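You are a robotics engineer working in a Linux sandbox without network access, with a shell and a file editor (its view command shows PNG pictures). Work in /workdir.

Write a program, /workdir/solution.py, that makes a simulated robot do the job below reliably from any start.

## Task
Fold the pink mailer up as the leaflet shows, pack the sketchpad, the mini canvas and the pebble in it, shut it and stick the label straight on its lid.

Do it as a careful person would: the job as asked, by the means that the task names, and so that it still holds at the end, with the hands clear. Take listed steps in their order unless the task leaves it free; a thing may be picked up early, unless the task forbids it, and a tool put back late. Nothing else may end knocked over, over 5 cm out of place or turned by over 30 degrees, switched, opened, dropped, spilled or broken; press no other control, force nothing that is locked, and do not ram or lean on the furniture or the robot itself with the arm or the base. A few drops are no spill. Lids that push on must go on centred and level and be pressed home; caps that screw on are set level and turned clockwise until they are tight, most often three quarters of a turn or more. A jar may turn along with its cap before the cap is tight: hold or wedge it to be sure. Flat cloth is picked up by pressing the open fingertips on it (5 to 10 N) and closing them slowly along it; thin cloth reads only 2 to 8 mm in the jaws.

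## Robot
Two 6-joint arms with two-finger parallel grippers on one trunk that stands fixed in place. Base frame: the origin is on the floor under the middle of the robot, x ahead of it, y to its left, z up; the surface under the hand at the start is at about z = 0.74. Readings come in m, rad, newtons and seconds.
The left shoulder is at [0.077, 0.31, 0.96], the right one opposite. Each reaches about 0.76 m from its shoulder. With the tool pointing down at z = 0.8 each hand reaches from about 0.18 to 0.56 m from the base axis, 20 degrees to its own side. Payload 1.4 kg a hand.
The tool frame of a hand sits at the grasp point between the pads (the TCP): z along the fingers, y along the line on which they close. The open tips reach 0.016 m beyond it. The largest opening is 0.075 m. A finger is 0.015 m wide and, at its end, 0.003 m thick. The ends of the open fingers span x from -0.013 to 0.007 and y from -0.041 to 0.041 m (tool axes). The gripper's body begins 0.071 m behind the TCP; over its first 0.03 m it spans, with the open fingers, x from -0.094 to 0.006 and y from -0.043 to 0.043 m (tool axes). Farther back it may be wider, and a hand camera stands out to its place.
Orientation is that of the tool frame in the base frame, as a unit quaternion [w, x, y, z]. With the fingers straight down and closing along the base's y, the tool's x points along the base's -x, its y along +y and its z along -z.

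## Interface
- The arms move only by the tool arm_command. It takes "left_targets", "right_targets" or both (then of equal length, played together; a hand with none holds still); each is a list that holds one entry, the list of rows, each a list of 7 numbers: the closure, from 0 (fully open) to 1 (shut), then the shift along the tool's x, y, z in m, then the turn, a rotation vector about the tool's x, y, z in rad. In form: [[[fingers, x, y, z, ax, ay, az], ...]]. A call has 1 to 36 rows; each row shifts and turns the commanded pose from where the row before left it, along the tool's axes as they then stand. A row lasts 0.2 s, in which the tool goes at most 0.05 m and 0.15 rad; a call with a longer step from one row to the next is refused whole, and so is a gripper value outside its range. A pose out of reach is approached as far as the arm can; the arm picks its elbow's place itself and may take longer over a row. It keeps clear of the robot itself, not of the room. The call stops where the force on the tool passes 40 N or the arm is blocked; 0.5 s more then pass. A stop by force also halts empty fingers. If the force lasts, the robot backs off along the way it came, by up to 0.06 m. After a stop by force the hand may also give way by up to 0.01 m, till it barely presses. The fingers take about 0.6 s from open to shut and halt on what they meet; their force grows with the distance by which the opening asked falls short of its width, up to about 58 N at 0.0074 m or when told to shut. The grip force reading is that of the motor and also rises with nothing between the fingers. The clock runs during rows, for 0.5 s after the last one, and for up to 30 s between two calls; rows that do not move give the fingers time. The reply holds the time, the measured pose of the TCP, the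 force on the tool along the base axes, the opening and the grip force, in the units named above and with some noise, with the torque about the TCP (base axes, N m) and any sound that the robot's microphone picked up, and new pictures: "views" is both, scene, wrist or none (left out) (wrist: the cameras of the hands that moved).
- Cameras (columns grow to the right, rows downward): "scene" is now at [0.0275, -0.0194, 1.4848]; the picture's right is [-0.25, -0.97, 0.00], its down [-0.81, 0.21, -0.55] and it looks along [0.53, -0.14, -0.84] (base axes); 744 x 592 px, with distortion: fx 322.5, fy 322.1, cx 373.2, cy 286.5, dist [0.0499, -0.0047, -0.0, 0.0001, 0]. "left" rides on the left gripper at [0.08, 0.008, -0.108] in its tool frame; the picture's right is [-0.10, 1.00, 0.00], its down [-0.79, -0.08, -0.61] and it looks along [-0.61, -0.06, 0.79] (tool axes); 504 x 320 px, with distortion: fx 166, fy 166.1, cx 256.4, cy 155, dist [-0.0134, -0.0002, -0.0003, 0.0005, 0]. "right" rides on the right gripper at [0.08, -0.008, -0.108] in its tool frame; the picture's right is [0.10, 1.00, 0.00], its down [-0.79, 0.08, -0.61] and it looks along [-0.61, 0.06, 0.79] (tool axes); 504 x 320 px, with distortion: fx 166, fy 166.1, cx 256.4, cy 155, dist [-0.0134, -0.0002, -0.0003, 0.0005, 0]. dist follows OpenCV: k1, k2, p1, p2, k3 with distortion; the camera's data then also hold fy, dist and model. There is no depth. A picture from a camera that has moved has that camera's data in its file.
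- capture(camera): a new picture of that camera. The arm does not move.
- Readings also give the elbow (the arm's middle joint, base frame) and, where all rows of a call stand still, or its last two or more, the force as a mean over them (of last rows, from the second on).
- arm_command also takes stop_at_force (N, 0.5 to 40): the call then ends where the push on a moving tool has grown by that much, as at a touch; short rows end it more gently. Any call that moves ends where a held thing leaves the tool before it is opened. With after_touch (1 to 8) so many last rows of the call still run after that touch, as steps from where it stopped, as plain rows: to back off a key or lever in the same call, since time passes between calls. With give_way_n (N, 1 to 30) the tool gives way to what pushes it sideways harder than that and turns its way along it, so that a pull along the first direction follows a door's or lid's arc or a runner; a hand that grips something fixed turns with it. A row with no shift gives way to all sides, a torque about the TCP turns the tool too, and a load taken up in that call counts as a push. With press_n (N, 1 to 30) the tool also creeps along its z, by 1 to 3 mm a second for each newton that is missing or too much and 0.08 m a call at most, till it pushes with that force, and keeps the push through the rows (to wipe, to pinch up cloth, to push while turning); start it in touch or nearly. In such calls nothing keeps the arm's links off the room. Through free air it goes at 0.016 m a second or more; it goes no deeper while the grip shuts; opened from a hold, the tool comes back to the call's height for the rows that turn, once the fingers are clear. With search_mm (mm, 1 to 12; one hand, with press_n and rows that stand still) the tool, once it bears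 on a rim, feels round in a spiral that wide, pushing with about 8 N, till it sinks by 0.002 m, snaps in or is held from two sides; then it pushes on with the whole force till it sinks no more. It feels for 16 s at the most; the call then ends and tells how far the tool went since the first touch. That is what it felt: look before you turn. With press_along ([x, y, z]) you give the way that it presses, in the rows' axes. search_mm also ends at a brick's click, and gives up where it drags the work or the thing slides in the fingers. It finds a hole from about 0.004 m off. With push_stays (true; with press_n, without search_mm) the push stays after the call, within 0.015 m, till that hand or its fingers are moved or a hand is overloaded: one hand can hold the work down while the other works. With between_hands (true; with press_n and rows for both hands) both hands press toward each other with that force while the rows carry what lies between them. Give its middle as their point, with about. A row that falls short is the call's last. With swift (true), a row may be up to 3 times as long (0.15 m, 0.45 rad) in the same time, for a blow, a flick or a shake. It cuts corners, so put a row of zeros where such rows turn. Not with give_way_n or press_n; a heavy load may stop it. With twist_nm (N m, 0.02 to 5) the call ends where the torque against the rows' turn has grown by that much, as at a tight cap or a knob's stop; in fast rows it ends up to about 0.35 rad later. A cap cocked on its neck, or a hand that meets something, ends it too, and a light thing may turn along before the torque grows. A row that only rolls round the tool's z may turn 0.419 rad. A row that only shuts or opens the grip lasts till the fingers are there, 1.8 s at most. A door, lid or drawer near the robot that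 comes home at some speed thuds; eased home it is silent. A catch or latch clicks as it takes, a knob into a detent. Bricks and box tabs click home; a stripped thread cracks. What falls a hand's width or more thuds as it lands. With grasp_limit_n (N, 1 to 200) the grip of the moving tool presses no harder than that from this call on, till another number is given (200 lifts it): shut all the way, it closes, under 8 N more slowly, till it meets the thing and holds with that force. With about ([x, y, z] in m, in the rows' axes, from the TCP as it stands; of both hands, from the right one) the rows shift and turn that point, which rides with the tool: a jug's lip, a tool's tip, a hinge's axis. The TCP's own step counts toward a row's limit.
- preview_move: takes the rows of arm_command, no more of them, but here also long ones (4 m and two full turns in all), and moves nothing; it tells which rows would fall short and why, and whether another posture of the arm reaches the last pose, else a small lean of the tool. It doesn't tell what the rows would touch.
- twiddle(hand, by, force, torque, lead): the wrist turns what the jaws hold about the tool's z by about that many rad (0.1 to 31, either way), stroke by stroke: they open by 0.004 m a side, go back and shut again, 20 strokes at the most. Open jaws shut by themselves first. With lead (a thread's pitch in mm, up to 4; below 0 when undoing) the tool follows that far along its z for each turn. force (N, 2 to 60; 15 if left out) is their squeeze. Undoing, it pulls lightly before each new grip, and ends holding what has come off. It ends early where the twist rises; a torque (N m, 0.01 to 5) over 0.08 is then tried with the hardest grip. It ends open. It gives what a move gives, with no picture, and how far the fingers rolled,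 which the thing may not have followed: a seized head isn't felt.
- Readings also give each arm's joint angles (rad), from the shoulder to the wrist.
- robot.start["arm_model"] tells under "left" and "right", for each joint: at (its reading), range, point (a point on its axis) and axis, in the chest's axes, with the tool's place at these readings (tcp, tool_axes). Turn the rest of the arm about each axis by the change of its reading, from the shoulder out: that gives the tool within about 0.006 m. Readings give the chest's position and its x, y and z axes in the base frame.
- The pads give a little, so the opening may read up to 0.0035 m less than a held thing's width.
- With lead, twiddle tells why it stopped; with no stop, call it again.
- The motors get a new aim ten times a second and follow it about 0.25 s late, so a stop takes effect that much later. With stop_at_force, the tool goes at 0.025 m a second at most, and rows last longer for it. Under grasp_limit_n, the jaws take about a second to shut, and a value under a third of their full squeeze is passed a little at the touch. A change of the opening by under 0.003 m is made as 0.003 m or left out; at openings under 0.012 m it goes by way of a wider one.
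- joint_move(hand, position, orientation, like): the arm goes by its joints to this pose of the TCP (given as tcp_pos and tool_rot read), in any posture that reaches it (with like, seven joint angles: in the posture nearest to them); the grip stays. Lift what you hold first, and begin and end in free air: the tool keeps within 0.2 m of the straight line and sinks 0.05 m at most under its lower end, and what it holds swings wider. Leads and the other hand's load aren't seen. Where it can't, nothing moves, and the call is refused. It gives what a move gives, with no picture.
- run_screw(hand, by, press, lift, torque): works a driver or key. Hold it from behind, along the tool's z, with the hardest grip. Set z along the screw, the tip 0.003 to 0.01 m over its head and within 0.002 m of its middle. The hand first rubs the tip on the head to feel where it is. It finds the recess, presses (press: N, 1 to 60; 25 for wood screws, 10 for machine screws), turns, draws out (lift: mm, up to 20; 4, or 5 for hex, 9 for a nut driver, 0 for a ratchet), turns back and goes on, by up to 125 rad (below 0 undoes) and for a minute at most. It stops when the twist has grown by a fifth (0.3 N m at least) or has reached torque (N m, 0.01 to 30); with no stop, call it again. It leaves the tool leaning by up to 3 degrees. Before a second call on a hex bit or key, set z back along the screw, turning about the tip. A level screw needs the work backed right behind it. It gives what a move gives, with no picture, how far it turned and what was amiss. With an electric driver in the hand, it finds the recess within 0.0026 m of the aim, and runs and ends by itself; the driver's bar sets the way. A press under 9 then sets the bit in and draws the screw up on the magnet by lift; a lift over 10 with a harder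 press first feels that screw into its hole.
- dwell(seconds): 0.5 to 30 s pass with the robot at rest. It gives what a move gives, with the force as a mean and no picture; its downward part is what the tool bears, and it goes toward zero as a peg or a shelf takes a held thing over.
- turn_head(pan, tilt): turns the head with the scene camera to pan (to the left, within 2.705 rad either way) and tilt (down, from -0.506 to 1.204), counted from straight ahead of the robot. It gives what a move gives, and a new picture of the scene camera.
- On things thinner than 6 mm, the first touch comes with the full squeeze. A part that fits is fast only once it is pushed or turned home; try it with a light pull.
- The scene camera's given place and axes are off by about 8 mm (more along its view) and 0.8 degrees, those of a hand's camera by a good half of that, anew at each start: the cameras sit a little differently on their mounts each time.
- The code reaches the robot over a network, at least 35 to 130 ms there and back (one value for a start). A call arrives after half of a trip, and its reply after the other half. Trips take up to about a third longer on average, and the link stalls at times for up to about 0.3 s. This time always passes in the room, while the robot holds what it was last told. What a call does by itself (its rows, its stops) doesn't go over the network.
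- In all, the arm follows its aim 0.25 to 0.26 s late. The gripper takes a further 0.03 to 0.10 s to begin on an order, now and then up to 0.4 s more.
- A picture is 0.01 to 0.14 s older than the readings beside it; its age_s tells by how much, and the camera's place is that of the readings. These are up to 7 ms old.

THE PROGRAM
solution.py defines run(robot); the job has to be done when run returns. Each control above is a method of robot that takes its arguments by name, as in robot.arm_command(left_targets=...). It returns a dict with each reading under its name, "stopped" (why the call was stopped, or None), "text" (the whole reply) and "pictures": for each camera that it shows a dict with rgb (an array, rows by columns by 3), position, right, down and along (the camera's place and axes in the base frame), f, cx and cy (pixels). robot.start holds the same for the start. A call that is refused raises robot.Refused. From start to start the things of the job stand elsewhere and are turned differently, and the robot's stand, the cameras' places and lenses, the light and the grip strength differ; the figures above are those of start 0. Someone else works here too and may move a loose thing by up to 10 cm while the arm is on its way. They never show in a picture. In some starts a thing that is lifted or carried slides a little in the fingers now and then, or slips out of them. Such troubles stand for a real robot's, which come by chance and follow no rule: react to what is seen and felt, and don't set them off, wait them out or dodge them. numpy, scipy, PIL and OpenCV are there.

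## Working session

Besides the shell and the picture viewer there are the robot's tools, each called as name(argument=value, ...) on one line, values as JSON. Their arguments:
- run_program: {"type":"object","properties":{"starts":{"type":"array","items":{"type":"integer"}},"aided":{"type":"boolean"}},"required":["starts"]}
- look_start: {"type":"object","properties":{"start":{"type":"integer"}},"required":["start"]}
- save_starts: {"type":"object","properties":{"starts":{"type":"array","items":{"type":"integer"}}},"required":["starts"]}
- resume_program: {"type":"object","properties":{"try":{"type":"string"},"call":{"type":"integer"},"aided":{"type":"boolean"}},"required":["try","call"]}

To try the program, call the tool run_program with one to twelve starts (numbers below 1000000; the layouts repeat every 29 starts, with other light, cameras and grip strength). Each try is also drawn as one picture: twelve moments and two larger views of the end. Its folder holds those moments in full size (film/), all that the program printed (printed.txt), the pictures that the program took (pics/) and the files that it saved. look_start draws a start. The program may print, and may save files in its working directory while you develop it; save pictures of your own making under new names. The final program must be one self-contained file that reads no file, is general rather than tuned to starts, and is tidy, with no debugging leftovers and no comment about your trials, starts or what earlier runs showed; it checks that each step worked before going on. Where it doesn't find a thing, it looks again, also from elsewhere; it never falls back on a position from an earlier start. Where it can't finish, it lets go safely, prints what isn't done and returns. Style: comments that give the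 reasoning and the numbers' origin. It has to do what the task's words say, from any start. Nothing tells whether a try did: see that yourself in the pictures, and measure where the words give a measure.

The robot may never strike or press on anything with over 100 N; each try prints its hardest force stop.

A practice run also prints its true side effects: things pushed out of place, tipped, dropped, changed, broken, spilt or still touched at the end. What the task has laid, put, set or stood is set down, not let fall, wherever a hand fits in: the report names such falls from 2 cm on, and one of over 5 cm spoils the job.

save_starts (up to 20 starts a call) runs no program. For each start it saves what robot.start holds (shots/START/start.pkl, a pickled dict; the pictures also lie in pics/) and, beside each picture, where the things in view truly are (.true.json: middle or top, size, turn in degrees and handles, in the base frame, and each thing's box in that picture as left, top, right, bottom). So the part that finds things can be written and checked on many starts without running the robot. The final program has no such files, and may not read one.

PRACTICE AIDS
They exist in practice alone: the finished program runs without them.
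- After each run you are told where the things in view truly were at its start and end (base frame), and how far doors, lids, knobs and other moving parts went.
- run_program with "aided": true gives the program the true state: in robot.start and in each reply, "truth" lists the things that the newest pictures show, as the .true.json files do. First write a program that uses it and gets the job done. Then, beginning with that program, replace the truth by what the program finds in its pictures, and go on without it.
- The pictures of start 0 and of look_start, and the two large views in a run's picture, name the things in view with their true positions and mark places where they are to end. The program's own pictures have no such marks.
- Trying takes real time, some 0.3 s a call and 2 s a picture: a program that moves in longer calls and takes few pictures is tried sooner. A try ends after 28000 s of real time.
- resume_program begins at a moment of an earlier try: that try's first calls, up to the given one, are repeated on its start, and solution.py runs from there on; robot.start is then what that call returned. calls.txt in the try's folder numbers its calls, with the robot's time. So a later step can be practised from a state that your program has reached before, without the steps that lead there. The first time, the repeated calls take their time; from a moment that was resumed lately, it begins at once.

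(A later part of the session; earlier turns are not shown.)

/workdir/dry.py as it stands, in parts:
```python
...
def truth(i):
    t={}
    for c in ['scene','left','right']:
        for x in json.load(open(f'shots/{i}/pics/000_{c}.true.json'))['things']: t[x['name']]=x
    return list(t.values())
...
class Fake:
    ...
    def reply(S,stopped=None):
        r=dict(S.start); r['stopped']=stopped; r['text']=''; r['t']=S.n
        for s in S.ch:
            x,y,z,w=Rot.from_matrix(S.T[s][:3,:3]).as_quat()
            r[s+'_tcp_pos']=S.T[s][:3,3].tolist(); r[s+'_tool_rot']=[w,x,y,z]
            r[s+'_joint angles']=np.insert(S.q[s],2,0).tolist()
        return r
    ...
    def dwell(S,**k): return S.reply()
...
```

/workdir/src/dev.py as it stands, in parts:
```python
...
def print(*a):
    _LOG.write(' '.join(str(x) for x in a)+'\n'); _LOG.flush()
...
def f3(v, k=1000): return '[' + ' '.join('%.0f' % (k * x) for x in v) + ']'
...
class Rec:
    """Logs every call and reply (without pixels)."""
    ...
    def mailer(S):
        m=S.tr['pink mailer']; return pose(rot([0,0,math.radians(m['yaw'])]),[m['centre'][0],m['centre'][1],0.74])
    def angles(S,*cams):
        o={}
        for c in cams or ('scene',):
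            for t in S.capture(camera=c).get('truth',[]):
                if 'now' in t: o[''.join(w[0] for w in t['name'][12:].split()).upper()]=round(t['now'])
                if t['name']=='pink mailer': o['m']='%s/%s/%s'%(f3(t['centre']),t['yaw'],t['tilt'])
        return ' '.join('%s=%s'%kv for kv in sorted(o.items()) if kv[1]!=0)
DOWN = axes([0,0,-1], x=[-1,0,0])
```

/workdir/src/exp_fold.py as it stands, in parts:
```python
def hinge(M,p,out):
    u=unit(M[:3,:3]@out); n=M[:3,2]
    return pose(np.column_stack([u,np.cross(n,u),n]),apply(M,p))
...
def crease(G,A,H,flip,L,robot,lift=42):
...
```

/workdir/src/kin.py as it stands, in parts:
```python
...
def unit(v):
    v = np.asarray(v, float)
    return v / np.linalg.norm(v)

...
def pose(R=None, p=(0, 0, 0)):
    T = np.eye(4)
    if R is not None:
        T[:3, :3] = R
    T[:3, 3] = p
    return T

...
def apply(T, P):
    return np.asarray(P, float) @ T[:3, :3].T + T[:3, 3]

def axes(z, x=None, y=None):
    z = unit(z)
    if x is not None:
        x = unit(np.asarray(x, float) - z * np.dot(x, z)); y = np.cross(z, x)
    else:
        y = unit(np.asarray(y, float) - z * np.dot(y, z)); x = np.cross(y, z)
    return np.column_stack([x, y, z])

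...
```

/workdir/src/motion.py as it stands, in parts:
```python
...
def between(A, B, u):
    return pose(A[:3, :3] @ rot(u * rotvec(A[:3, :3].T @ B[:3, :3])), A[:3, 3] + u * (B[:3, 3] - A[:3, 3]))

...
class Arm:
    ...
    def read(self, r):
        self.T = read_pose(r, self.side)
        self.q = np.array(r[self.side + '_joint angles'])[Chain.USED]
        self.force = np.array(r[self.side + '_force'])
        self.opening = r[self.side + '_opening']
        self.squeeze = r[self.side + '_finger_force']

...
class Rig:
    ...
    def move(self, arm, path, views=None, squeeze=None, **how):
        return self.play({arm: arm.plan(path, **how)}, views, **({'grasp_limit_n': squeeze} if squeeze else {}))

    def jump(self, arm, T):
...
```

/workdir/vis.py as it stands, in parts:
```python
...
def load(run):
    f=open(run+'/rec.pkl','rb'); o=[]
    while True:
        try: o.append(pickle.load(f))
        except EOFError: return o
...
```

```bash
cd /workdir; cat src/kin.py src/motion.py src/dev.py src/exp_fold.py exp.py; cat dry.py; cat mk.sh
```

```text
import math
import numpy as np
import cv2
from scipy.spatial.transform import Rotation as Rot

def unit(v):
    v = np.asarray(v, float)
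    return v / np.linalg.norm(v)

def rot(v):
    return cv2.Rodrigues(np.asarray(v, float))[0]

def rotvec(R):
    return Rot.from_matrix(R).as_rotvec()

def pose(R=None, p=(0, 0, 0)):
    T = np.eye(4)
    if R is not None:
        T[:3, :3] = R
    T[:3, 3] = p
    return T

def inv(T):
    return pose(T[:3, :3].T, -T[:3, :3].T @ T[:3, 3])

def apply(T, P):
    return np.asarray(P, float) @ T[:3, :3].T + T[:3, 3]

def axes(z, x=None, y=None):
    z = unit(z)
    if x is not None:
        x = unit(np.asarray(x, float) - z * np.dot(x, z)); y = np.cross(z, x)
    else:
        y = unit(np.asarray(y, float) - z * np.dot(y, z)); x = np.cross(y, z)
    return np.column_stack([x, y, z])

class Chain:
    USED = [0, 1, 3, 4, 5, 6]
    def __init__(self, m, chest):
        self.at = np.array(m['at'])[self.USED]
        self.lim = np.array(m['range'])[self.USED]
        self.pt = apply(chest, np.array(m['point'])[self.USED])
        self.ax = np.array(m['axis'])[self.USED] @ chest[:3, :3].T
        self.ax /= np.linalg.norm(self.ax, axis=1)[:, None]
        A = np.array(m['tool_axes']).T
        self.T0 = chest @ pose(axes(A[:, 2], x=A[:, 0]), m['tcp'])
    def fk(self, q, full=False):
        T = np.eye(4); pts = []; axs = []
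        for a, p, d in zip(self.ax, self.pt, q - self.at):
            pts.append(T[:3, :3] @ p + T[:3, 3]); axs.append(T[:3, :3] @ a)
            R = rot(a * d)
            T = T @ pose(R, p - R @ p)
        T = T @ self.T0
        return (T, np.array(pts), np.array(axs)) if full else T
    def jac(self, q):
        T, pts, axs = self.fk(q, True)
        return T, np.vstack([np.cross(axs, T[:3, 3] - pts).T, axs.T])
    def ik(self, G, q, n=40):
        q = np.array(q, float)
        W = np.array([1, 1, 1, .2, .2, .2])
        for _ in range(n):
            T, J = self.jac(q)
            e = np.r_[G[:3, 3] - T[:3, 3], cv2.Rodrigues(G[:3, :3] @ T[:3, :3].T)[0].ravel()] * W
            if np.linalg.norm(e) < 2e-5: break
            J = J * W[:, None]
            d = J.T @ np.linalg.solve(J @ J.T + (1e-5 + .05 * e @ e) * np.eye(6), e)
            q = np.clip(q + d * min(1, .5 / np.abs(d).max()), self.lim[:, 0], self.lim[:, 1])
        return q, np.linalg.norm(e)

class Unreachable(Exception):
    pass

STIFF = np.array([80., 80., 80., 10., 10., 10.])
DEAD = np.array([.004, .011, .009, .005, .007, .006])

def read_pose(r, side):
    w, x, y, z = r[side + '_tool_rot']
    return pose(Rot.from_quat([x, y, z, w]).as_matrix(), r[side + '_tcp_pos'])

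def between(A, B, u):
    return pose(A[:3, :3] @ rot(u * rotvec(A[:3, :3].T @ B[:3, :3])), A[:3, 3] + u * (B[:3, 3] - A[:3, 3]))

def steps(A, B, shift, turn):
    return max(1, math.ceil(np.linalg.norm(B[:3, 3] - A[:3, 3]) / shift),
               math.ceil(np.linalg.norm(rotvec(A[:3, :3].T @ B[:3, :3])) / turn))

class Arm:
    def __init__(self, side, start):
        self.side = side
        self.chain = Chain(start['arm_model'][side], pose(np.array(start['chest axes']).T, start['chest position']))
        self.grip = 0.0
        self.read(start)
        self.rebase()

    def read(self, r):
        self.T = read_pose(r, self.side)
        self.q = np.array(r[self.side + '_joint angles'])[Chain.USED]
        self.force = np.array(r[self.side + '_force'])
        self.opening = r[self.side + '_opening']
        self.squeeze = r[self.side + '_finger_force']

    def rebase(self):
        self.cmd = self.T.copy(); self.aim = self.T.copy(); self.q_aim = self.q.copy()
        self.lead = np.zeros(6); self.push = np.zeros(3); self.at = np.array([0, 0, 0.016])

    def solve(self, T, q):
        q, miss = self.chain.ik(T, q)
        if miss > 5e-4:
            raise Unreachable('%s hand: %s' % (self.side, np.round(T[:3, 3], 3)))
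        return q

    def plan(self, path, grip=None, push=(0, 0, 0), at=(0, 0, 0.016), speed=0.15, turn=None, wait=0):
        """-> list of (grip, commanded pose), and the state at the end."""
        grip = self.grip if grip is None else grip
        push, at = np.asarray(push, float), np.asarray(at, float)
        aims, A = [], self.aim
        for B in path if isinstance(path, list) else [path]:
            n = steps(A, B, speed * 0.2, turn * 0.2 if turn else min(0.12, speed))
            aims += [between(A, B, (i + 1) / n) for i in range(n)]
            A = B
        out, q, lead, last = [], self.q_aim, self.lead, self.cmd
        for i, T in enumerate(aims):
            q1 = self.solve(T, q)
            lead = np.clip(lead + 3 * (q1 - q), -DEAD, DEAD)
            q = q1
            u = min(1, (i + 1) / min(len(aims), 4))
            f = self.push + (push - self.push) * u
            T0, J = self.chain.jac(q)
            tip = np.cross(J[3:].T, T0[:3, :3] @ (self.at + (at - self.at) * u)) + J[:3].T
            qc = np.clip(q + lead + tip @ f / STIFF, self.chain.lim[:, 0] + .01, self.chain.lim[:, 1] - .01)
            C = self.chain.fk(qc) @ inv(T0) @ T
            n = steps(last, C, 0.048, 0.145)
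            out += [(grip, between(last, C, (k + 1) / n)) for k in range(n)]
            last = C
        out += [out[-1]] * wait
        return out, (A, q, lead, push, at, grip)

class Rig:
    def __init__(self, robot):
        self.robot = robot
        self.reply = robot.start
        self.left, self.right = Arm('left', robot.start), Arm('right', robot.start)
        self.arms = (self.left, self.right)

    def note(self, r):
        self.reply = r
        for a in self.arms:
            a.read(r)
        return r

    def play(self, plans, views=None, **options):
        n = max(len(p[0]) for p in plans.values())
        for i in range(0, n, 36):
            kw = dict(options)
            for a, (seq, _) in plans.items():
                rows = []
                for k in range(i, min(n, i + 36)):
                    g, C = seq[min(k, len(seq) - 1)]
                    D = inv(a.cmd) @ C
                    rows.append([float(g)] + D[:3, 3].tolist() + rotvec(D[:3, :3]).tolist())
                    a.cmd = C
                kw[a.side + '_targets'] = [rows]
            if views and i + 36 >= n:
                kw['views'] = views
            r = self.note(self.robot.arm_command(**kw))
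            if r['stopped'] or 'out of reach' in r['text']:
                for a in plans:
                    a.rebase()
                if 'left the tool' in (r['stopped'] or ''):
                    print('SLIP'); return r
                raise Unreachable(r['stopped'] or r['text'][r['text'].index('out of reach'):][:160])
        for a, (_, state) in plans.items():
            a.aim, a.q_aim, a.lead, a.push, a.at, a.grip = state
            trace(self, a)
        return r

    def move(self, arm, path, views=None, squeeze=None, **how):
        return self.play({arm: arm.plan(path, **how)}, views, **({'grasp_limit_n': squeeze} if squeeze else {}))

    def jump(self, arm, T):
        x, y, z, w = Rot.from_matrix(T[:3, :3]).as_quat()
        q = arm.solve(T, arm.q)
        self.note(self.robot.joint_move(hand=arm.side, position=T[:3, 3].tolist(), orientation=[w, x, y, z],
                                        like=np.insert(q, 2, 0).tolist()))
        arm.rebase()
        arm.cmd, arm.aim, arm.q_aim = T.copy(), T.copy(), q
        trace(self, arm)
import pickle
_LOG=open('log.txt','w')
def print(*a):
    _LOG.write(' '.join(str(x) for x in a)+'\n'); _LOG.flush()
import time
_T0=time.time()
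def f3(v, k=1000): return '[' + ' '.join('%.0f' % (k * x) for x in v) + ']'
_TR=open('trace.pkl','wb')
BULK=np.array([[x,y,z] for x in (-.094,.006) for y in (-.043,.043) for z in (-.071,-.101)]+[[x,y,z] for x in (.06,.1) for y in (-.025,.025) for z in (-.09,-.125)])
def trace(rig,a):
    o=rig.left if a is rig.right else rig.right
    pickle.dump(dict(side=a.side,t=rig.reply['t'],cmd=a.cmd,aim=a.aim,T=a.T,q=a.q,qa=a.q_aim,F=a.force,M=rig.reply[a.side+'_moment'],push=a.push,lead=a.lead),_TR); _TR.flush()
    low=apply(a.aim,BULK)[:,2].min()
    snd=[l for l in rig.reply['text'].split('\n') if not l.startswith(('t:','left_','right_','chest','head','left joints','right joints'))]
    print(' .',a.side[0],rig.reply['t'],f3(a.T[:3,3]),'e',f3(a.T[:3,3]-a.aim[:3,3]),f3(rotvec(a.T[:3,:3]@a.aim[:3,:3].T),57.3),'F',f3(a.force,1),'o',f3(o.force,1),'g%.1f/%.0f'%(a.opening*1000,a.squeeze),'LOW %.3f'%low if low<.748 else '',' '.join(snd))
class Rec:
    """Logs every call and reply (without pixels)."""
    def __init__(S,robot):
        S._r=robot; S.start=robot.start; S.Refused=robot.Refused; S._f=open('rec.pkl','wb'); S.tr={}; S._log('start',{},robot.start)
        S.fake=type(robot).__name__=='Fake'
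    def _log(S,n,k,r):
        d={a:b for a,b in r.items() if a!='pictures'}
        d['pictures']={c:{a:b for a,b in p.items() if a!='rgb'} for c,p in r.get('pictures',{}).items()}
        for t in r.get('truth') or []: S.tr[t['name']]=t
        pickle.dump((n,k,d),S._f); S._f.flush()
    def __getattr__(S,n):
        f=getattr(S._r,n)
        def g(**k):
            r=f(**k); S._log(n,k,r); return r
        return g
    def mailer(S):
        m=S.tr['pink mailer']; return pose(rot([0,0,math.radians(m['yaw'])]),[m['centre'][0],m['centre'][1],0.74])
    def angles(S,*cams):
        o={}
        for c in cams or ('scene',):
            for t in S.capture(camera=c).get('truth',[]):
                if 'now' in t: o[''.join(w[0] for w in t['name'][12:].split()).upper()]=round(t['now'])
                if t['name']=='pink mailer': o['m']='%s/%s/%s'%(f3(t['centre']),t['yaw'],t['tilt'])
        return ' '.join('%s=%s'%kv for kv in sorted(o.items()) if kv[1]!=0)
DOWN = axes([0,0,-1], x=[-1,0,0])
def hinge(M,p,out):
    u=unit(M[:3,:3]@out); n=M[:3,2]
    return pose(np.column_stack([u,np.cross(n,u),n]),apply(M,p))
def straddle(H,flip,x2,a,o,z=.003):
    """inner fingertip at x2 (outwards of the crease), hand leaning inwards by a"""
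    a=math.radians(a)
    Rl=axes([math.sin(a),0,-math.cos(a)], x=[0,-flip,0])
    return H@pose(Rl,np.array([x2,0,z])-Rl@[-.003,flip*o/2,0.016])
def crease(G,A,H,flip,L,robot,lift=42):
    T=lambda *a: straddle(H,flip,*a)
    f2=lambda o:[-.003,flip*o/2,.016]
    G.move(A,T(-.006,-4,.075,.04),grip=0); G.move(A,T(-.006,-4,.075),speed=.04)
    G.move(A,T(-.006,-4,.075),push=[0,0,-16],at=f2(0))
    G.move(A,T(-.002,-4,L+.004),grip=1-(L-.002)/.075,push=[0,0,-18],at=f2(L/3),wait=3,speed=.03,squeeze=200)
    G.move(A,T(-.002,-3,L),grip=1,squeeze=9,push=[0,0,-20],at=f2(L),wait=3)
    o=A.opening
    G.move(A,T(-.002,10,o),push=[0,0,-19],at=f2(o),turn=.25)
    G.move(A,T(-.002,lift,o),push=[0,0,-13],at=f2(o),turn=.3,squeeze=13); print('lift',robot.angles(A.side))
    G.move(A,T(-.002,lift-15,.075,.005),grip=0,squeeze=200,turn=.4,wait=1)
    G.move(A,[T(-.012,lift-20,.075,.012),T(-.012,-4,.075,.012),T(-.006,-4,.075)],turn=.5,speed=.06)
    G.move(A,T(-.006,-4,.075),push=[0,0,-16],at=f2(0))
    for o in (.055,.045,.03,.015,.003):
        G.move(A,T(-.002,0,o),grip=1-(o-.003)/.075,push=[0,0,-16],at=f2(o),speed=.02,squeeze=25)
    G.move(A,T(-.002,0,.003),grip=1,push=[0,0,-16],at=f2(0),wait=2); print('grip',robot.angles(A.side))
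    return T
def run(robot):
    robot=Rec(robot); G=Rig(robot); L,A=G.arms; M=robot.mailer()
    G.jump(A,pose(DOWN,[0.36,-0.25,0.9]))
    T=crease(G,A,hinge(M,[.04,-.059,0],[0,-1,0]),-1,.062,robot,lift=50); print('real',time.time()-_T0)
    for a in (10,20,27):
        G.move(A,T(-.002,a,.003,.004),push=[0,0,-15],turn=.3,wait=3); print(a,robot.angles('right'),f3(G.reply['right_moment'],100))
    print('real',time.time()-_T0)
    for i in range(3): print(f3(robot.dwell(seconds=20)['right_moment'],100))
    print('real',time.time()-_T0); print(a,robot.angles('right')); print('real',time.time()-_T0)
    G.move(A,T(-.002,0,.003,.005),turn=.3)
    G.move(A,T(.008,-10,.003,.01),grip=.3,squeeze=200,wait=3); G.move(A,T(.02,-10,.003,.09)); print('REST',robot.angles('right'))
    robot.dwell(seconds=30);print('REST',robot.angles('right'))
"""Kinematics-only stand-in for the robot: checks reach of a program offline."""
import sys, pickle, json, numpy as np
exec(open('src/kin.py').read())
def truth(i):
    t={}
    for c in ['scene','left','right']:
        for x in json.load(open(f'shots/{i}/pics/000_{c}.true.json'))['things']: t[x['name']]=x
    return list(t.values())
RAD=np.array([.05,.05,.06,.05,.04,.063,.044,.047,.047,.05,.022,.03,.006])
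RADB=np.array([.063,.044,.047,.047,.009,-.002,.018,-.01])
def spheres(ch,q):
    T,p,a=ch.fk(q,True); sh,el,wr,yw=p[1],p[2],p[3],p[4]
    return np.array([sh+(el-sh)*u for u in (.3,.6)]+[el]+[el+(wr-el)*u for u in (.33,.66)]+[wr,apply(T,[-.044,0,-.166]),yw]+list(apply(T,[[-.044,0,-.125],[-.044,0,-.085],[.08,0,-.108],[-.022,0,-.04],[-.003,0,0]])))
def arm_gap(ch,q):
    A,B=spheres(ch['left'],q['left']),spheres(ch['right'],q['right'])
    return (np.linalg.norm(A[:,None]-B[None],axis=2)-RAD[:,None]-RAD[None]).min()
def body_gap(ch,q):
    P=spheres(ch,q)[5:]; P[:,1]=-abs(P[:,1]); lo=np.array([-1,-.461,.847]); hi=np.array([.201,.461,.86])
    d1=np.linalg.norm(np.maximum(0,np.maximum(lo-P,P-hi)),axis=1)
    d2=np.hypot(np.maximum(0,np.hypot(P[:,0]-.06,P[:,1]+.3)-.086),np.maximum(0,np.maximum(.88-P[:,2],P[:,2]-.938)))
    return (np.minimum(np.minimum(d1,d2),np.hypot(P[:,0],P[:,1])-.08)-RADB).min()
class Fake:
    class Refused(Exception): pass
    def __init__(S,i,verbose=True):
        S.start=pickle.load(open(f'shots/{i}/start.pkl','rb')); S.start['truth']=truth(i); r=S.start
        chest = pose(np.array(r['chest axes']).T, r['chest position'])
        S.ch={s:Chain(r['arm_model'][s],chest) for s in ('left','right')}
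        S.q={s:S.ch[s].at.copy() for s in S.ch}; S.T={s:S.ch[s].fk(S.q[s]) for s in S.ch}
        S.n=0; S.v=verbose; S.g={'left':0,'right':0}
    def reply(S,stopped=None):
        r=dict(S.start); r['stopped']=stopped; r['text']=''; r['t']=S.n
        for s in S.ch:
            x,y,z,w=Rot.from_matrix(S.T[s][:3,:3]).as_quat()
            r[s+'_tcp_pos']=S.T[s][:3,3].tolist(); r[s+'_tool_rot']=[w,x,y,z]
            r[s+'_joint angles']=np.insert(S.q[s],2,0).tolist()
        return r
    def arm_command(S,left_targets=None,right_targets=None,stop_at_force=None,**k):
        S.n+=1; stopped=None
        for s,rows in (('left',left_targets),('right',right_targets)):
            if not rows: continue
            worst=0; margin=9; cb=ca=9
            for row in rows[0]:
                S.T[s]=S.T[s]@pose(rot(row[4:]),row[1:4])
                S.q[s],e=S.ch[s].ik(S.T[s],S.q[s]); worst=max(worst,e)
                m=np.minimum(S.q[s]-S.ch[s].lim[:,0],S.ch[s].lim[:,1]-S.q[s]); margin=min(margin,m.min())
                o=0.0375*(1-row[0])
                if stop_at_force and apply(S.T[s],[[0,o,.016],[0,-o,.016]])[:,2].min()<0.741: stopped='force'; break
                cb=min(cb,body_gap(S.ch[s],S.q[s])); ca=min(ca,arm_gap(S.ch,S.q))
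            _,pts,_=S.ch[s].fk(S.q[s],True)
            if S.v: sys.stdout.write('%d %s tcp %s q %s wrist %s %s\n'%(S.n,s[0],np.round(S.T[s][:3,3],3),np.round(S.q[s],2),np.round(pts[3],2),'FAIL %.3f'%worst if worst>1e-3 else ('tight' if margin<.1 else '')+(' BODY %.3f'%cb if cb<.015 else '')+(' ARMS %.3f'%ca if ca<.015 else '')))
        return S.reply(stopped)
    def joint_move(S,hand,position,orientation,like=None):
        w,x,y,z=orientation; S.T[hand]=pose(Rot.from_quat([x,y,z,w]).as_matrix(),position); S.q[hand]=S.ch[hand].ik(S.T[hand],np.array(like)[Chain.USED])[0]; S.n+=1
        return S.reply()
    def capture(S,**k): return S.reply()
    def dwell(S,**k): return S.reply()
    def turn_head(S,**k): return S.reply()
    def preview_move(S,**k): return S.reply()
if __name__=='__main__':
    g={}; exec(open('solution.py').read(),g); g['run'](Fake(int(sys.argv[1])))
#!/bin/bash
# build solution.py from the given parts
cd /workdir; cat "$@" > solution.py; python3 -m py_compile solution.py && echo built
```

View /workdir/start0/pics/000_scene.png

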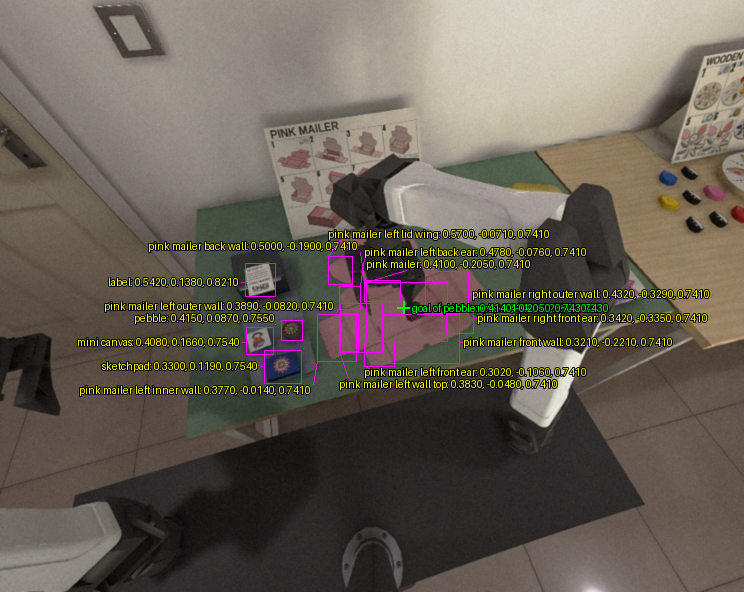

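```bash
cd /workdir; ls start0/pics runs/024_start0 runs/024_start0/pics | head -60; cat start0/pics/000_scene.true.json 2>/dev/null | head -c 3000; python3 -c "
import json
for t in json.load(open('shots/0/pics/000_scene.true.json'))['things']: print(t)
" | cut -c1-420
```

```text
runs/024_start0:
calls.txt
film
film.png
log.txt
pics
printed.txt
rec.pkl
solution.py
trace.pkl

runs/024_start0/pics:
000_left.json
000_left.png
000_right.json
000_right.png
000_scene.json
000_scene.png
011_right.json
011_right.png
023_right.json
023_right.png
025_right.json
025_right.png
028_right.json
028_right.png
030_right.json
030_right.png
032_right.json
032_right.png
035_right.json
035_right.png
041_right.json
041_right.png

start0/pics:
000_left.json
000_left.png
000_right.json
000_right.png
000_scene.json
000_scene.png
{'name': 'pink mailer', 'centre': [0.41, -0.205, 0.741], 'size': [0.186, 0.118, 0.003], 'yaw': -80.0, 'tilt': 0, 'foot_top_z': [0.74, 0.743], 'box': [366, 282, 447, 341]}
{'name': 'sketchpad', 'centre': [0.33, 0.119, 0.754], 'size': [0.052, 0.073, 0.016], 'yaw': 3.0, 'tilt': 0, 'foot_top_z': [0.746, 0.762], 'box': [264, 350, 301, 383]}
{'name': 'pink mailer inside', 'top': [0.414, -0.205, 0.743], 'size': [0.142, 0.091], 'yaw': -80.0}
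{'name': 'mini canvas', 'centre': [0.408, 0.166, 0.754], 'size': [0.05, 0.05, 0.016], 'yaw': -81.0, 'tilt': 0, 'foot_top_z': [0.746, 0.762], 'box': [246, 327, 273, 354]}
{'name': 'pebble', 'centre': [0.415, 0.087, 0.755], 'size': [0.052, 0.052, 0.018], 'yaw': 95.0, 'tilt': 0, 'foot_top_z': [0.746, 0.764], 'box': [281, 320, 302, 340]}
{'name': 'label', 'centre': [0.542, 0.138, 0.821], 'size': [0.06, 0.085, 0.0], 'yaw': -85.0, 'tilt': 0, 'foot_top_z': [0.82, 0.822], 'box': [245, 263, 275, 296]}
{'name': 'pink mailer left front ear', 'centre': [0.302, -0.106, 0.741], 'handles': [[0.303, -0.085, 0.741]], 'moves': 'turns', 'axis': [0.99, 0.17, 0.0], 'pivot': [0.305, -0.132, 0.741], 'now': -0.0, 'shut_open': [90.0, 0.0], 'box': [364, 341, 394, 366]}
{'name': 'pink mailer left outer wall', 'centre': [0.389, -0.082, 0.741], 'moves': 'turns', 'axis': [0.99, 0.17, 0.0], 'pivot': [0.394, -0.114, 0.741], 'now': -0.0, 'shut_open': [90.0, 0.0], 'box': [340, 303, 382, 352]}
{'name': 'pink mailer front wall', 'centre': [0.321, -0.221, 0.741], 'moves': 'turns', 'axis': [-0.17, 0.99, 0.0], 'pivot': [0.352, -0.216, 0.741], 'now': 0.0, 'shut_open': [90.0, 0.0], 'box': [383, 314, 459, 363]}
{'name': 'pink mailer left wall top', 'centre': [0.383, -0.048, 0.741], 'moves': 'turns', 'axis': [0.99, 0.17, 0.0], 'pivot': [0.383, -0.051, 0.741], 'now': 0.0, 'shut_open': [90.0, 0.0], 'box': [339, 313, 358, 351]}
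{'name': 'pink mailer left inner wall', 'centre': [0.377, -0.014, 0.741], 'handles': [[0.373, 0.009, 0.741]], 'moves': 'turns', 'axis': [0.99, 0.17, 0.0], 'pivot': [0.382, -0.045, 0.741], 'now': 0.0, 'shut_open': [90.0, 0.0], 'box': [317, 314, 356, 361]}
{'name': 'pink mailer left back ear', 'centre': [0.478, -0.076, 0.741], 'handles': [[0.471, -0.056, 0.741]], 'moves': 'turns', 'axis': [0.99, 0.17, 0.0], 'pivot': [0.485, -0.101, 0.741], 'now': 0.0, 'shut_open': [90.0, 0.0], 'box': [339, 286, 360, 309]}
{'name': 'pink mailer back wall', 'centre': [0.5, -0.19, 0.741], 'moves': 'turns', 'axis': [0.17, -0.99, 0.0], 'pivot': [0.468, -0.195, 0.741], 'now': -0.0, 'shut_open': [90.0, 0.0], 'box': [364, 280, 400, 301]}
{'name': 'pink mailer right front ear', 'centre': [0.342, -0.335, 0.741], 'handles': [[0.35, -0.355, 0.741]], 'moves': 'turns', 'axis': [-0.99, -0.17, 0.0], 'pivot': [0.336, -0.31, 0.741], 'now': -0.0, 'shut_open': [90.0, 0.0], 'box': [446, 307, 473, 333]}
{'name': 'pink mailer right outer wall', 'centre': [0.432, -0.329, 0.741], 'moves': 'turns', 'axis': [-0.99, -0.17, 0.0], 'pivot': [0.426, -0.297, 0.741], 'now': -0.0, 'shut_open': [90.0, 0.0], 'box': [425, 271, 468, 313]}
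{'name': 'pink mailer left lid wing', 'centre': [0.57, -0.071, 0.741], 'handles': [[0.578, -0.046, 0.741]], 'moves': 'turns', 'axis': [0.99, 0.17, 0.0], 'pivot': [0.571, -0.094, 0.741], 'now': 0.0, 'shut_open': [90.0, 0.0], 'box': [328, 256, 352, 284]}
```

```bash
cd /workdir
python3 - <<'E'
import json,numpy as np
exec(open('dry.py').read().split('RAD=')[0])
for i in range(20):
    t={x['name']:x for x in truth(i)}
    f=lambda n:('(%.2f %5.2f %4.0f)'%(t[n]['centre'][0],t[n]['centre'][1],t[n]['yaw']) if n in t else '-')
    print(i,'M',f('pink mailer'),'S',f('sketchpad'),'C',f('mini canvas'),'P',f('pebble'),'L',f('label'))
E
cat vis.py
```

```text
0 M (0.41 -0.20  -80) S (0.33  0.12    3) C (0.41  0.17  -81) P (0.41  0.09   95) L (0.54  0.14  -85)
1 M (0.45 -0.23  -37) S (0.31  0.13    9) C (0.38  0.18  -75) P (0.40  0.10  101) L (0.52  0.17  -79)
2 M (0.41 -0.36 -116) S (0.29  0.15  -19) C (0.38  0.16 -103) P (0.36  0.09   73) L (0.50  0.09 -107)
3 M (0.34 -0.19  -92) S (0.58  0.10  171) C (0.49  0.07   87) P (0.50  0.15  -97) L (0.36  0.13   83)
4 M (0.46 -0.24 -112) S (0.68  0.23 -151) C (0.63  0.15  125) P (0.58  0.22  -59) L (0.49  0.11  121)
5 M (0.40 -0.13  -70) S (0.41  0.23  -14) C (0.50  0.26  -98) P (0.49  0.18   78) L (0.62  0.19 -102)
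6 M (0.44 -0.24  -72) S (0.67  0.28 -147) C (0.63  0.20  129) P (0.58  0.27  -55) L (0.50  0.16  125)
7 M (0.43 -0.15  -77) S (0.45  0.38  -40) C (0.54  0.36 -124) P (0.49  0.30   52) L (0.61  0.25 -128)
8 M (0.44 -0.14 -110) S (0.41  0.31  -21) C (0.51  0.32 -105) P (0.48  0.25   71) L (0.62  0.24 -109)
9 M (0.47 -0.22 -129) S (0.40  0.17  -13) C (0.48  0.19  -97) P (0.47  0.11   79) L (0.60  0.12 -101)
10 M (0.37 -0.21 -151) S (0.59  0.32 -100) C (0.62  0.23  176) P (0.54  0.24   -8) L (0.56  0.11  172)
11 M (0.42 -0.18  -61) S (0.38  0.13   -7) C (0.47  0.17  -91) P (0.46  0.09   85) L (0.60  0.12  -95)
12 M (0.34 -0.22 -108) S (0.30  0.16    5) C (0.38  0.21  -79) P (0.38  0.13   97) L (0.51  0.18  -83)
13 M (0.39 -0.26  -72) S (0.40  0.05   -7) C (0.49  0.08  -91) P (0.48  0.00   85) L (0.62  0.03  -95)
14 M (0.46 -0.23 -140) S (0.40  0.18   -9) C (0.48  0.21  -93) P (0.47  0.13   83) L (0.61  0.15  -97)
15 M (0.41 -0.39  -49) S (0.38 -0.06   70) C (0.37  0.04  -14) P (0.45  0.01  162) L (0.45  0.15  -18)
16 M (0.36 -0.22  -56) S (0.54  0.18 -163) C (0.48  0.11  113) P (0.45  0.19  -71) L (0.34  0.11  109)
17 M (0.34 -0.27 -105) S (0.34  0.05    9) C (0.42  0.10  -75) P (0.43  0.03  101) L (0.55  0.09  -79)
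18 M (0.36 -0.12  -74) S (0.56  0.36 -151) C (0.51  0.29  125) P (0.47  0.35  -59) L (0.38  0.25  121)
19 M (0.38 -0.34  -59) S (0.34  0.03   12) C (0.41  0.09  -72) P (0.43  0.01  104) L (0.55  0.08  -76)
from dry import *
def load(run):
    f=open(run+'/rec.pkl','rb'); o=[]
    while True:
        try: o.append(pickle.load(f))
        except EOFError: return o
def pic(fn):
    c=json.load(open(fn.replace('.png','.json'))); c['rgb']=cv2.imread(fn)[...,::-1].copy(); return c
def campose(c): 
    R=np.column_stack([c['right'],c['down'],c['along']]); u,_,v=np.linalg.svd(R); return pose(u@v,c['position'])
def proj(c,C,P):
    p=apply(inv(C),P); x=p[...,0]/p[...,2]; y=p[...,1]/p[...,2]; k1,k2,p1,p2,_=c['dist']; r=x*x+y*y; d=1+k1*r+k2*r*r
    return np.stack([c['cx']+c['f']*(x*d+2*p1*x*y+p2*(r+2*x*x)),c['cy']+c['fy']*(y*d+p1*(r+2*y*y)+2*p2*x*y)],-1)
def rectify(c,C,M,xr,yr,res,z=0.003):
    X,Y=np.meshgrid(np.arange(xr[0],xr[1],res),np.arange(yr[1],yr[0],-res))
    uv=proj(c,C,apply(M,np.stack([X,Y,X*0+z],-1))).astype(np.float32)
    return cv2.remap(c['rgb'],uv[...,0],uv[...,1],cv2.INTER_CUBIC)
```

```bash
cd /workdir; cat > exp.py <<'E'
def run(robot):
    robot=Rec(robot); G=Rig(robot); L,A=G.arms; M=robot.mailer()
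    G.jump(A,pose(DOWN,[0.40,-0.36,0.9]))
    T=crease(G,A,hinge(M,[.1631,0,0],[1,0,0]),1,.062,robot,lift=42)
    for a in (15,30,45,55):
        G.move(A,T(-.002,a,.003,.004+.006*a/55),push=[0,0,-12],turn=.3,wait=3); print(a,robot.angles('right'),f3(G.reply['right_moment'],100))
    G.move(A,T(-.002,40,.003,.012),turn=.3,grip=.5,squeeze=200)
    G.move(A,[T(-.01,0,.03,.015),T(-.01,0,.03,.09)],speed=.08); print('REST',robot.angles('right','scene'))
    M=robot.mailer()
    G.jump(A,pose(DOWN,[0.36,-0.25,0.9]))
    T=crease(G,A,hinge(M,[.04,-.059,0],[0,-1,0]),-1,.062,robot,lift=41)
    for a in (10,20):
        G.move(A,T(-.002,a,.003,.004),push=[0,0,-15],turn=.3,wait=3); print(a,robot.angles('right'),f3(G.reply['right_moment'],100))
    for i in range(3): print(f3(robot.dwell(seconds=30)['right_moment'],100))
    print('real',time.time()-_T0); print(a,robot.angles('right'))
    G.move(A,T(-.002,0,.003,.005),turn=.3,grip=.6,squeeze=200)
    G.move(A,T(-.002,-10,.06,.01),grip=0,wait=3); print('REST',robot.angles('right'))
    robot.dwell(seconds=30);print('REST',robot.angles('right'))
    G.move(A,T(-.002,-25,.003,.005),grip=1,squeeze=30,wait=3)
    G.move(A,T(-.002,-58,.003,.005),push=[0,0,-12],turn=.3,wait=3); print('back',robot.angles('right'),f3(G.reply['right_moment'],100))
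    G.move(A,T(-.002,-30,.06,.02),grip=0,squeeze=200,turn=.4,wait=3); print('REST',robot.angles('right'))
E
./mk.sh src/kin.py src/motion.py src/dev.py src/exp_fold.py exp.py && python3 dry.py 0 | grep -E "FAIL|tight|BODY|ARMS|Error"; grep LOW log.txt | cut -c1-150
```

```text
builtTraceback (most recent call last):
  File "/workdir/dry.py", line 60, in <module>
    g={}; exec(open('solution.py').read(),g); g['run'](Fake(int(sys.argv[1])))
                                              ~~~~~~~~^^^^^^^^^^^^^^^^^^^^^^^^
  File "<string>", line 272, in run
  File "<string>", line 178, in move
  File "<string>", line 123, in plan
  File "<string>", line 109, in solve
Unreachable: right hand: [ 0.348 -0.26   0.754]
```

```bash
cd /workdir; sed -i 's/T(-.002,-58,.003,.005)/T(-.002,-50,.003,.005)/' exp.py; sed -n 272p solution.py; ./mk.sh src/kin.py src/motion.py src/dev.py src/exp_fold.py exp.py && python3 dry.py 0 | grep -E "FAIL|tight|BODY|ARMS|Error"; grep LOW log.txt | cut -c1-150
```

```text
    G.move(A,T(-.002,-58,.003,.005),push=[0,0,-12],turn=.3,wait=3); print('back',robot.angles('right'),f3(G.reply['right_moment'],100))
built
46 r tcp [ 0.291 -0.273  0.706] q [ 0.38  0.88  3.   -1.31  1.68 -1.4 ] wrist [ 0.16 -0.26  0.91] tight BODY -0.046
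47 r tcp [ 0.333 -0.261  0.762] q [ 0.35  0.28  2.85 -0.52  1.65 -1.41] wrist [ 0.21 -0.25  0.97] tight BODY -0.039
```

```bash
cd /workdir; head -n -3 exp.py > e2 && mv e2 exp.py; ./mk.sh src/kin.py src/motion.py src/dev.py src/exp_fold.py exp.py && python3 dry.py 0 | grep -E "FAIL|tight|BODY|ARMS|Error"; grep LOW log.txt | cut -c1-150
```

```text
built
```

run_program(starts=[0], aided=true)

```text
start 0: the program ran to its end; ended at 193 s after 63 calls; force stops 0; side effects: mailer front is still touched; picture: runs/025_start0/film.png
truly, at the start (base frame, m): pink mailer middle [0.41, -0.205, 0.741], turned -80.0 degrees; sketchpad middle [0.33, 0.119, 0.754], turned 3.0 degrees; pink mailer inside top [0.414, -0.205, 0.743], turned -80.0 degrees; mini canvas middle [0.408, 0.166, 0.754], turned -81.0 degrees; pebble middle [0.415, 0.087, 0.755], turned 95.0 degrees; label middle [0.542, 0.138, 0.821], turned -85.0 degrees; pink mailer left front ear middle [0.302, -0.106, 0.741], turned to -0.0 degrees (shut 90.0, open 0.0); pink mailer left outer wall middle [0.389, -0.082, 0.741], turned to -0.0 degrees (shut 90.0, open 0.0); pink mailer front wall middle [0.321, -0.221, 0.741], turned to 0.0 degrees (shut 90.0, open 0.0); pink mailer left wall top middle [0.383, -0.048, 0.741], turned to 0.0 degrees (shut 90.0, open 0.0); pink mailer left inner wall middle [0.377, -0.014, 0.741], turned to 0.0 degrees (shut 90.0, open 0.0); pink mailer left back ear middle [0.478, -0.076, 0.741], turned to 0.0 degrees (shut 90.0, open 0.0); pink mailer back wall middle [0.5, -0.19, 0.741], turned to -0.0 degrees (shut 90.0, open 0.0); pink mailer right front ear middle [0.342, -0.335, 0.741], turned to -0.0 degrees (shut 90.0, open 0.0); pink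 mailer right outer wall middle [0.432, -0.329, 0.741], turned to -0.0 degrees (shut 90.0, open 0.0); pink mailer left lid wing middle [0.57, -0.071, 0.741], turned to 0.0 degrees (shut 90.0, open 0.0)
truly, at the end (base frame, m): pink mailer middle [0.382, -0.188, 0.747], turned -84.0 degrees; sketchpad middle [0.33, 0.119, 0.754], turned 3.0 degrees; pink mailer inside top [0.385, -0.188, 0.749], turned -84.0 degrees; mini canvas middle [0.408, 0.166, 0.754], turned -81.0 degrees; pebble middle [0.415, 0.087, 0.755], turned 95.0 degrees; label middle [0.542, 0.138, 0.821], turned -85.0 degrees; pink mailer front wall middle [0.292, -0.197, 0.742], turned to 5.8 degrees (shut 90.0, open 0.0); pink mailer right front ear middle [0.305, -0.313, 0.742], turned to 0.2 degrees (shut 90.0, open 0.0); pink mailer right outer wall middle [0.394, -0.313, 0.748], turned to 0.4 degrees (shut 90.0, open 0.0); pink mailer right wall top middle [0.397, -0.347, 0.748], turned to -0.6 degrees (shut 90.0, open 0.0); pink mailer back wall middle [0.471, -0.18, 0.756], turned to -0.4 degrees (shut 90.0, open 0.0); pink mailer right inner wall middle [0.398, -0.375, 0.768], turned to 39.9 degrees (shut 90.0, open 0.0); pink mailer right back ear middle [0.481, -0.295, 0.756], turned to -0.0 degrees (shut 90.0, open 0.0); pink mailer left front ear middle [0.282, -0.081, 0.742], turned to 0.4 degrees (shut 90.0, open 0.0); pink mailer left outer wall middle [0.369, -0.064, 0.748], turned to 0.1 degrees (shut 90.0, open 0.0); pink mailer left back ear middle [0.459, -0.064, 0.756], turned to 0.1 degrees (shut 90.0, open 0.0)
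truly, parts that move: pink mailer left front ear turns from 90 (shut) to 0 (open) degrees: -0 at the start, -0 to 0.5 on the way, 0.4 at the end; pink mailer left outer wall turns from 90 (shut) to 0 (open) degrees: -0 at the start, -0 to 0.6 on the way, 0.1 at the end; pink mailer front wall turns from 90 (shut) to 0 (open) degrees: 0 at the start, 0 to 44.9 on the way, 5.8 at the end; pink mailer left wall top turns from 90 (shut) to 0 (open) degrees: 0 at the start, -0.1 to 0 on the way, -0.1 at the end; pink mailer left inner wall turns from 90 (shut) to 0 (open) degrees: 0 at the start, 0 to 0 on the way, 0 at the end; pink mailer left back ear turns from 90 (shut) to 0 (open) degrees: 0 at the start, 0 to 0.1 on the way, 0.1 at the end; pink mailer back wall turns from 90 (shut) to 0 (open) degrees: -0 at the start, -1.3 to -0 on the way, -0.4 at the end; pink mailer right front ear turns from 90 (shut) to 0 (open) degrees: -0 at the start, -0 to 0.2 on the way, 0.2 at the end
```

```bash
cd /workdir; cut -c1-125 runs/025_start0/log.txt | sed 's/ o \[[^]]*\]//' | grep -v '^ \.' ; sed 's/ o \[[^]]*\]//' runs/025_start0/log.txt | cut -c1-100 | sed -n '24,50p'
```

```text
lift RIW=42 RWT=4 m=[410 -208 742]/-80.0/0
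grip RIW=28 RWT=-1 m=[410 -200 742]/-80.0/0
15 RIW=43 RWT=1 m=[410 -200 742]/-80.0/0 [36 1 8]
30 RIW=60 RWT=1 m=[410 -200 742]/-80.0/0 [35 -7 0]
45 RIW=84 m=[410 -200 742]/-80.0/0 [29 -21 -20]
55 RIW=101 RWT=-1 m=[405 -206 742]/-77.0/0 [19 -39 0]
REST RIW=40 RWT=-1 m=[407 -180 742]/-80.0/0
lift FW=45 RIW=40 RWT=-1 m=[405 -180 741]/-81.0/0
grip BW=-1 FW=6 RIW=40 RWT=-1 m=[400 -180 743]/-81.0/1
10 BW=-1 FW=8 RIW=40 RWT=-1 m=[400 -180 742]/-81.0/1 [1 6 -1]
20 BW=-1 FW=9 RIW=40 RWT=-1 m=[400 -180 742]/-81.0/1 [-1 7 -1]
[-3 9 -3]
[-3 8 0]
[-1 10 0]
real 276.20104718208313
20 BW=-1 FW=9 RIW=40 RWT=-1 m=[401 -180 742]/-81.0/1
REST FW=6 RIW=40 RWT=-1 m=[382 -188 748]/-84.0/6
REST FW=6 RIW=40 RWT=-1 m=[382 -188 747]/-84.0/6
 . r 30.6 [435 -358 789] e [2 -4 28] [-5 0 1] F [-2 4 24] g24.3/21  
45 RIW=84 m=[410 -200 742]/-80.0/0 [29 -21 -20]
 . r 32.5 [433 -348 789] e [0 4 29] [-4 1 2] F [-5 7 24] g19.2/21  
55 RIW=101 RWT=-1 m=[405 -206 742]/-77.0/0 [19 -39 0]
 . r 34.2 [440 -369 785] e [7 -14 20] [-6 -1 1] F [2 -2 6] g37.8/4  
 . r 37.6 [437 -373 844] e [0 -2 -1] [0 0 0] F [0 -0 -1] g37.2/0  
REST RIW=40 RWT=-1 m=[407 -180 742]/-80.0/0
 . r 38.8 [362 -249 899] e [3 1 -1] [0 -0 -0] F [2 0 0] g37.2/0  
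 . r 42.4 [323 -237 793] e [-1 1 0] [0 0 0] F [1 0 1] g75.0/0  
 . r 44.0 [321 -238 758] e [-3 1 2] [-0 0 1] F [-1 0 7] g75.0/0  
 . r 44.8 [320 -237 756] e [-5 1 0] [0 1 1] F [-1 0 22] g74.7/0  
 . r 46.2 [319 -237 756] e [-6 1 -0] [0 1 0] F [-1 -0 20] g62.1/13  
 . r 47.6 [319 -238 757] e [-8 -0 -0] [-0 2 0] F [-2 2 22] g61.8/12  
 . r 49.1 [325 -237 763] e [-6 -0 -2] [-0 1 0] F [-2 -0 17] g61.2/9  
 . r 51.8 [340 -236 771] e [-6 -1 -4] [0 1 0] F [-4 -1 10] g58.2/12  
lift FW=45 RIW=40 RWT=-1 m=[405 -180 741]/-81.0/0
 . r 53.4 [330 -237 775] e [-2 -0 -1] [-0 0 -0] F [1 0 -1] g75.0/0  
 . r 55.4 [328 -238 761] e [4 1 5] [-0 -0 -0] F [-0 -0 7] g75.0/0  
 . r 56.2 [326 -238 759] e [1 1 3] [0 -0 -0] F [2 2 21] g74.7/0  
 . r 57.6 [327 -238 759] e [-5 -1 -0] [-0 2 0] F [-1 1 17] g52.2/0  
 . r 58.8 [332 -237 758] e [-4 -0 -1] [-0 2 0] F [-2 1 17] g41.4/0  
 . r 59.8 [338 -235 758] e [-5 -0 -1] [0 2 0] F [-1 1 15] g26.7/1  
 . r 60.8 [344 -234 758] e [-7 -0 -1] [-0 2 0] F [-0 -0 15] g12.6/2  
 . r 61.8 [348 -233 757] e [-9 -0 -2] [-0 3 0] F [-1 1 17] g0.0/34  
 . r 63.0 [348 -233 757] e [-9 -0 -2] [-0 3 0] F [-2 2 17] g0.0/35  
grip BW=-1 FW=6 RIW=40 RWT=-1 m=[400 -180 743]/-81.0/1
 . r 64.8 [351 -233 756] e [-9 -1 -4] [-0 2 0] F [-2 -0 13] g0.0/35  
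```

```bash
cd /workdir
python3 - <<'E'
s=open('src/motion.py').read()
s=s.replace("out += [(grip, between(last, C, (k + 1) / n)) for k in range(n)]","g = self.grip + (grip - self.grip) * (i + 1) / len(aims) if ramp else grip\n            out += [(g, between(last, C, (k + 1) / n)) for k in range(n)]")
s=s.replace("turn=None, wait=0):","turn=None, wait=0, ramp=False):")
open('src/motion.py','w').write(s)
E
cat > src/exp_fold.py <<'E'
def hinge(M,p,out):
    u=unit(M[:3,:3]@out); n=M[:3,2]
    return pose(np.column_stack([u,np.cross(n,u),n]),apply(M,p))
def straddle(H,flip,x2,a,o,z=.003):
    """inner fingertip at x2 (outwards of the crease), hand leaning inwards by a"""
    a=math.radians(a)
    Rl=axes([math.sin(a),0,-math.cos(a)], x=[0,-flip,0])
    return H@pose(Rl,np.array([x2,0,z])-Rl@[-.003,flip*o/2,0.016])
def gap(o): return 1-o/.075
def ratchet(G,A,H,flip,L,robot,lean=55,P=20):
    T=lambda *a: straddle(H,flip,*a)
    f2=lambda o:[-.003,flip*o/2,.016]
    dn=[0,0,-P]; b=-(.075-L)/2-.001; lift=lambda a:.003+.003*math.sin(math.radians(a))
    G.move(A,T(b,-4,.075,.02),grip=0); G.move(A,T(b,-4,.075),speed=.04)
    G.move(A,T(b,-4,.075),push=[0,0,-16],at=f2(0))
    th=0
    for k in range(5):
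        o=L*math.cos(th)-b
        if k<2:
            G.move(A,T(b,-3 if k==0 else 0,o),grip=gap(o-.007),squeeze=8,push=dn,at=f2(o),wait=3,speed=.05)
        else:
            G.move(A,T(b,0,.006),grip=gap(.002),ramp=True,squeeze=9,push=dn,at=f2(0),wait=2,speed=.025)
        o=A.opening
        if o<.016: break
        if k>=2: G.move(A,T(b,0,o),push=dn,at=f2(o))
        G.move(A,[T(b,a,o,lift(a)) for a in (8,20,35,lean)],grip=gap(o-.009),push=[0,0,-P*.8],at=f2(o),turn=.5)
        if k==0: print('lift',robot.angles(A.side))
        G.move(A,[T(b,lean,.075,lift(lean))]+[T(b,a,.075,lift(a)) for a in (35,15,0)],grip=0,push=dn,at=f2(.075),turn=.6)
        th=.68*(th+math.radians(lean-20))
    print('grip',robot.angles(A.side))
    return T,f2
def overbend(G,A,T,f2,a,robot,dwell=0):
    G.move(A,[T(-.002,0,.003),T(-.002,a/2,.003,.004),T(-.002,a,.003,.005)],grip=1,squeeze=200,push=[0,0,-16],at=f2(0),turn=.5,wait=1)
    print('over',robot.angles(A.side),f3(G.reply[A.side+'_moment'],100))
    if dwell: print(f3(robot.dwell(seconds=dwell)[A.side+'_moment'],100))
    G.move(A,[T(-.002,a/2,.010,.004),T(-.003,-5,.012,.004)],grip=gap(.012),push=[0,0,-5],at=f2(0),turn=.6)
    G.move(A,[T(-.01,-5,.05,.008),T(-.01,-5,.05,.08)],grip=gap(.05)); print('REST',robot.angles(A.side))
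E
cat > exp.py <<'E'
def run(robot):
    robot=Rec(robot); G=Rig(robot); L,A=G.arms; M=robot.mailer()
    H=hinge(M,[.1631,0,0],[1,0,0])
    G.jump(A,straddle(H,1,0,0,.075,.08))
    T,f2=ratchet(G,A,H,1,.062,robot); overbend(G,A,T,f2,50,robot)
    H=hinge(robot.mailer(),[.09,-.085,0],[1,0,0])
    G.jump(A,straddle(H,1,0,0,.075,.08))
    T,f2=ratchet(G,A,H,1,.0557,robot); overbend(G,A,T,f2,40,robot,30)
    print('real',time.time()-_T0)
E
./mk.sh src/kin.py src/motion.py src/dev.py src/exp_fold.py exp.py && for s in 0 5 7; do python3 dry.py $s | grep -E "FAIL|tight|BODY|ARMS|Error" | head -5; grep LOW log.txt | cut -c1-150 | head -3; done
```

```text
built
```

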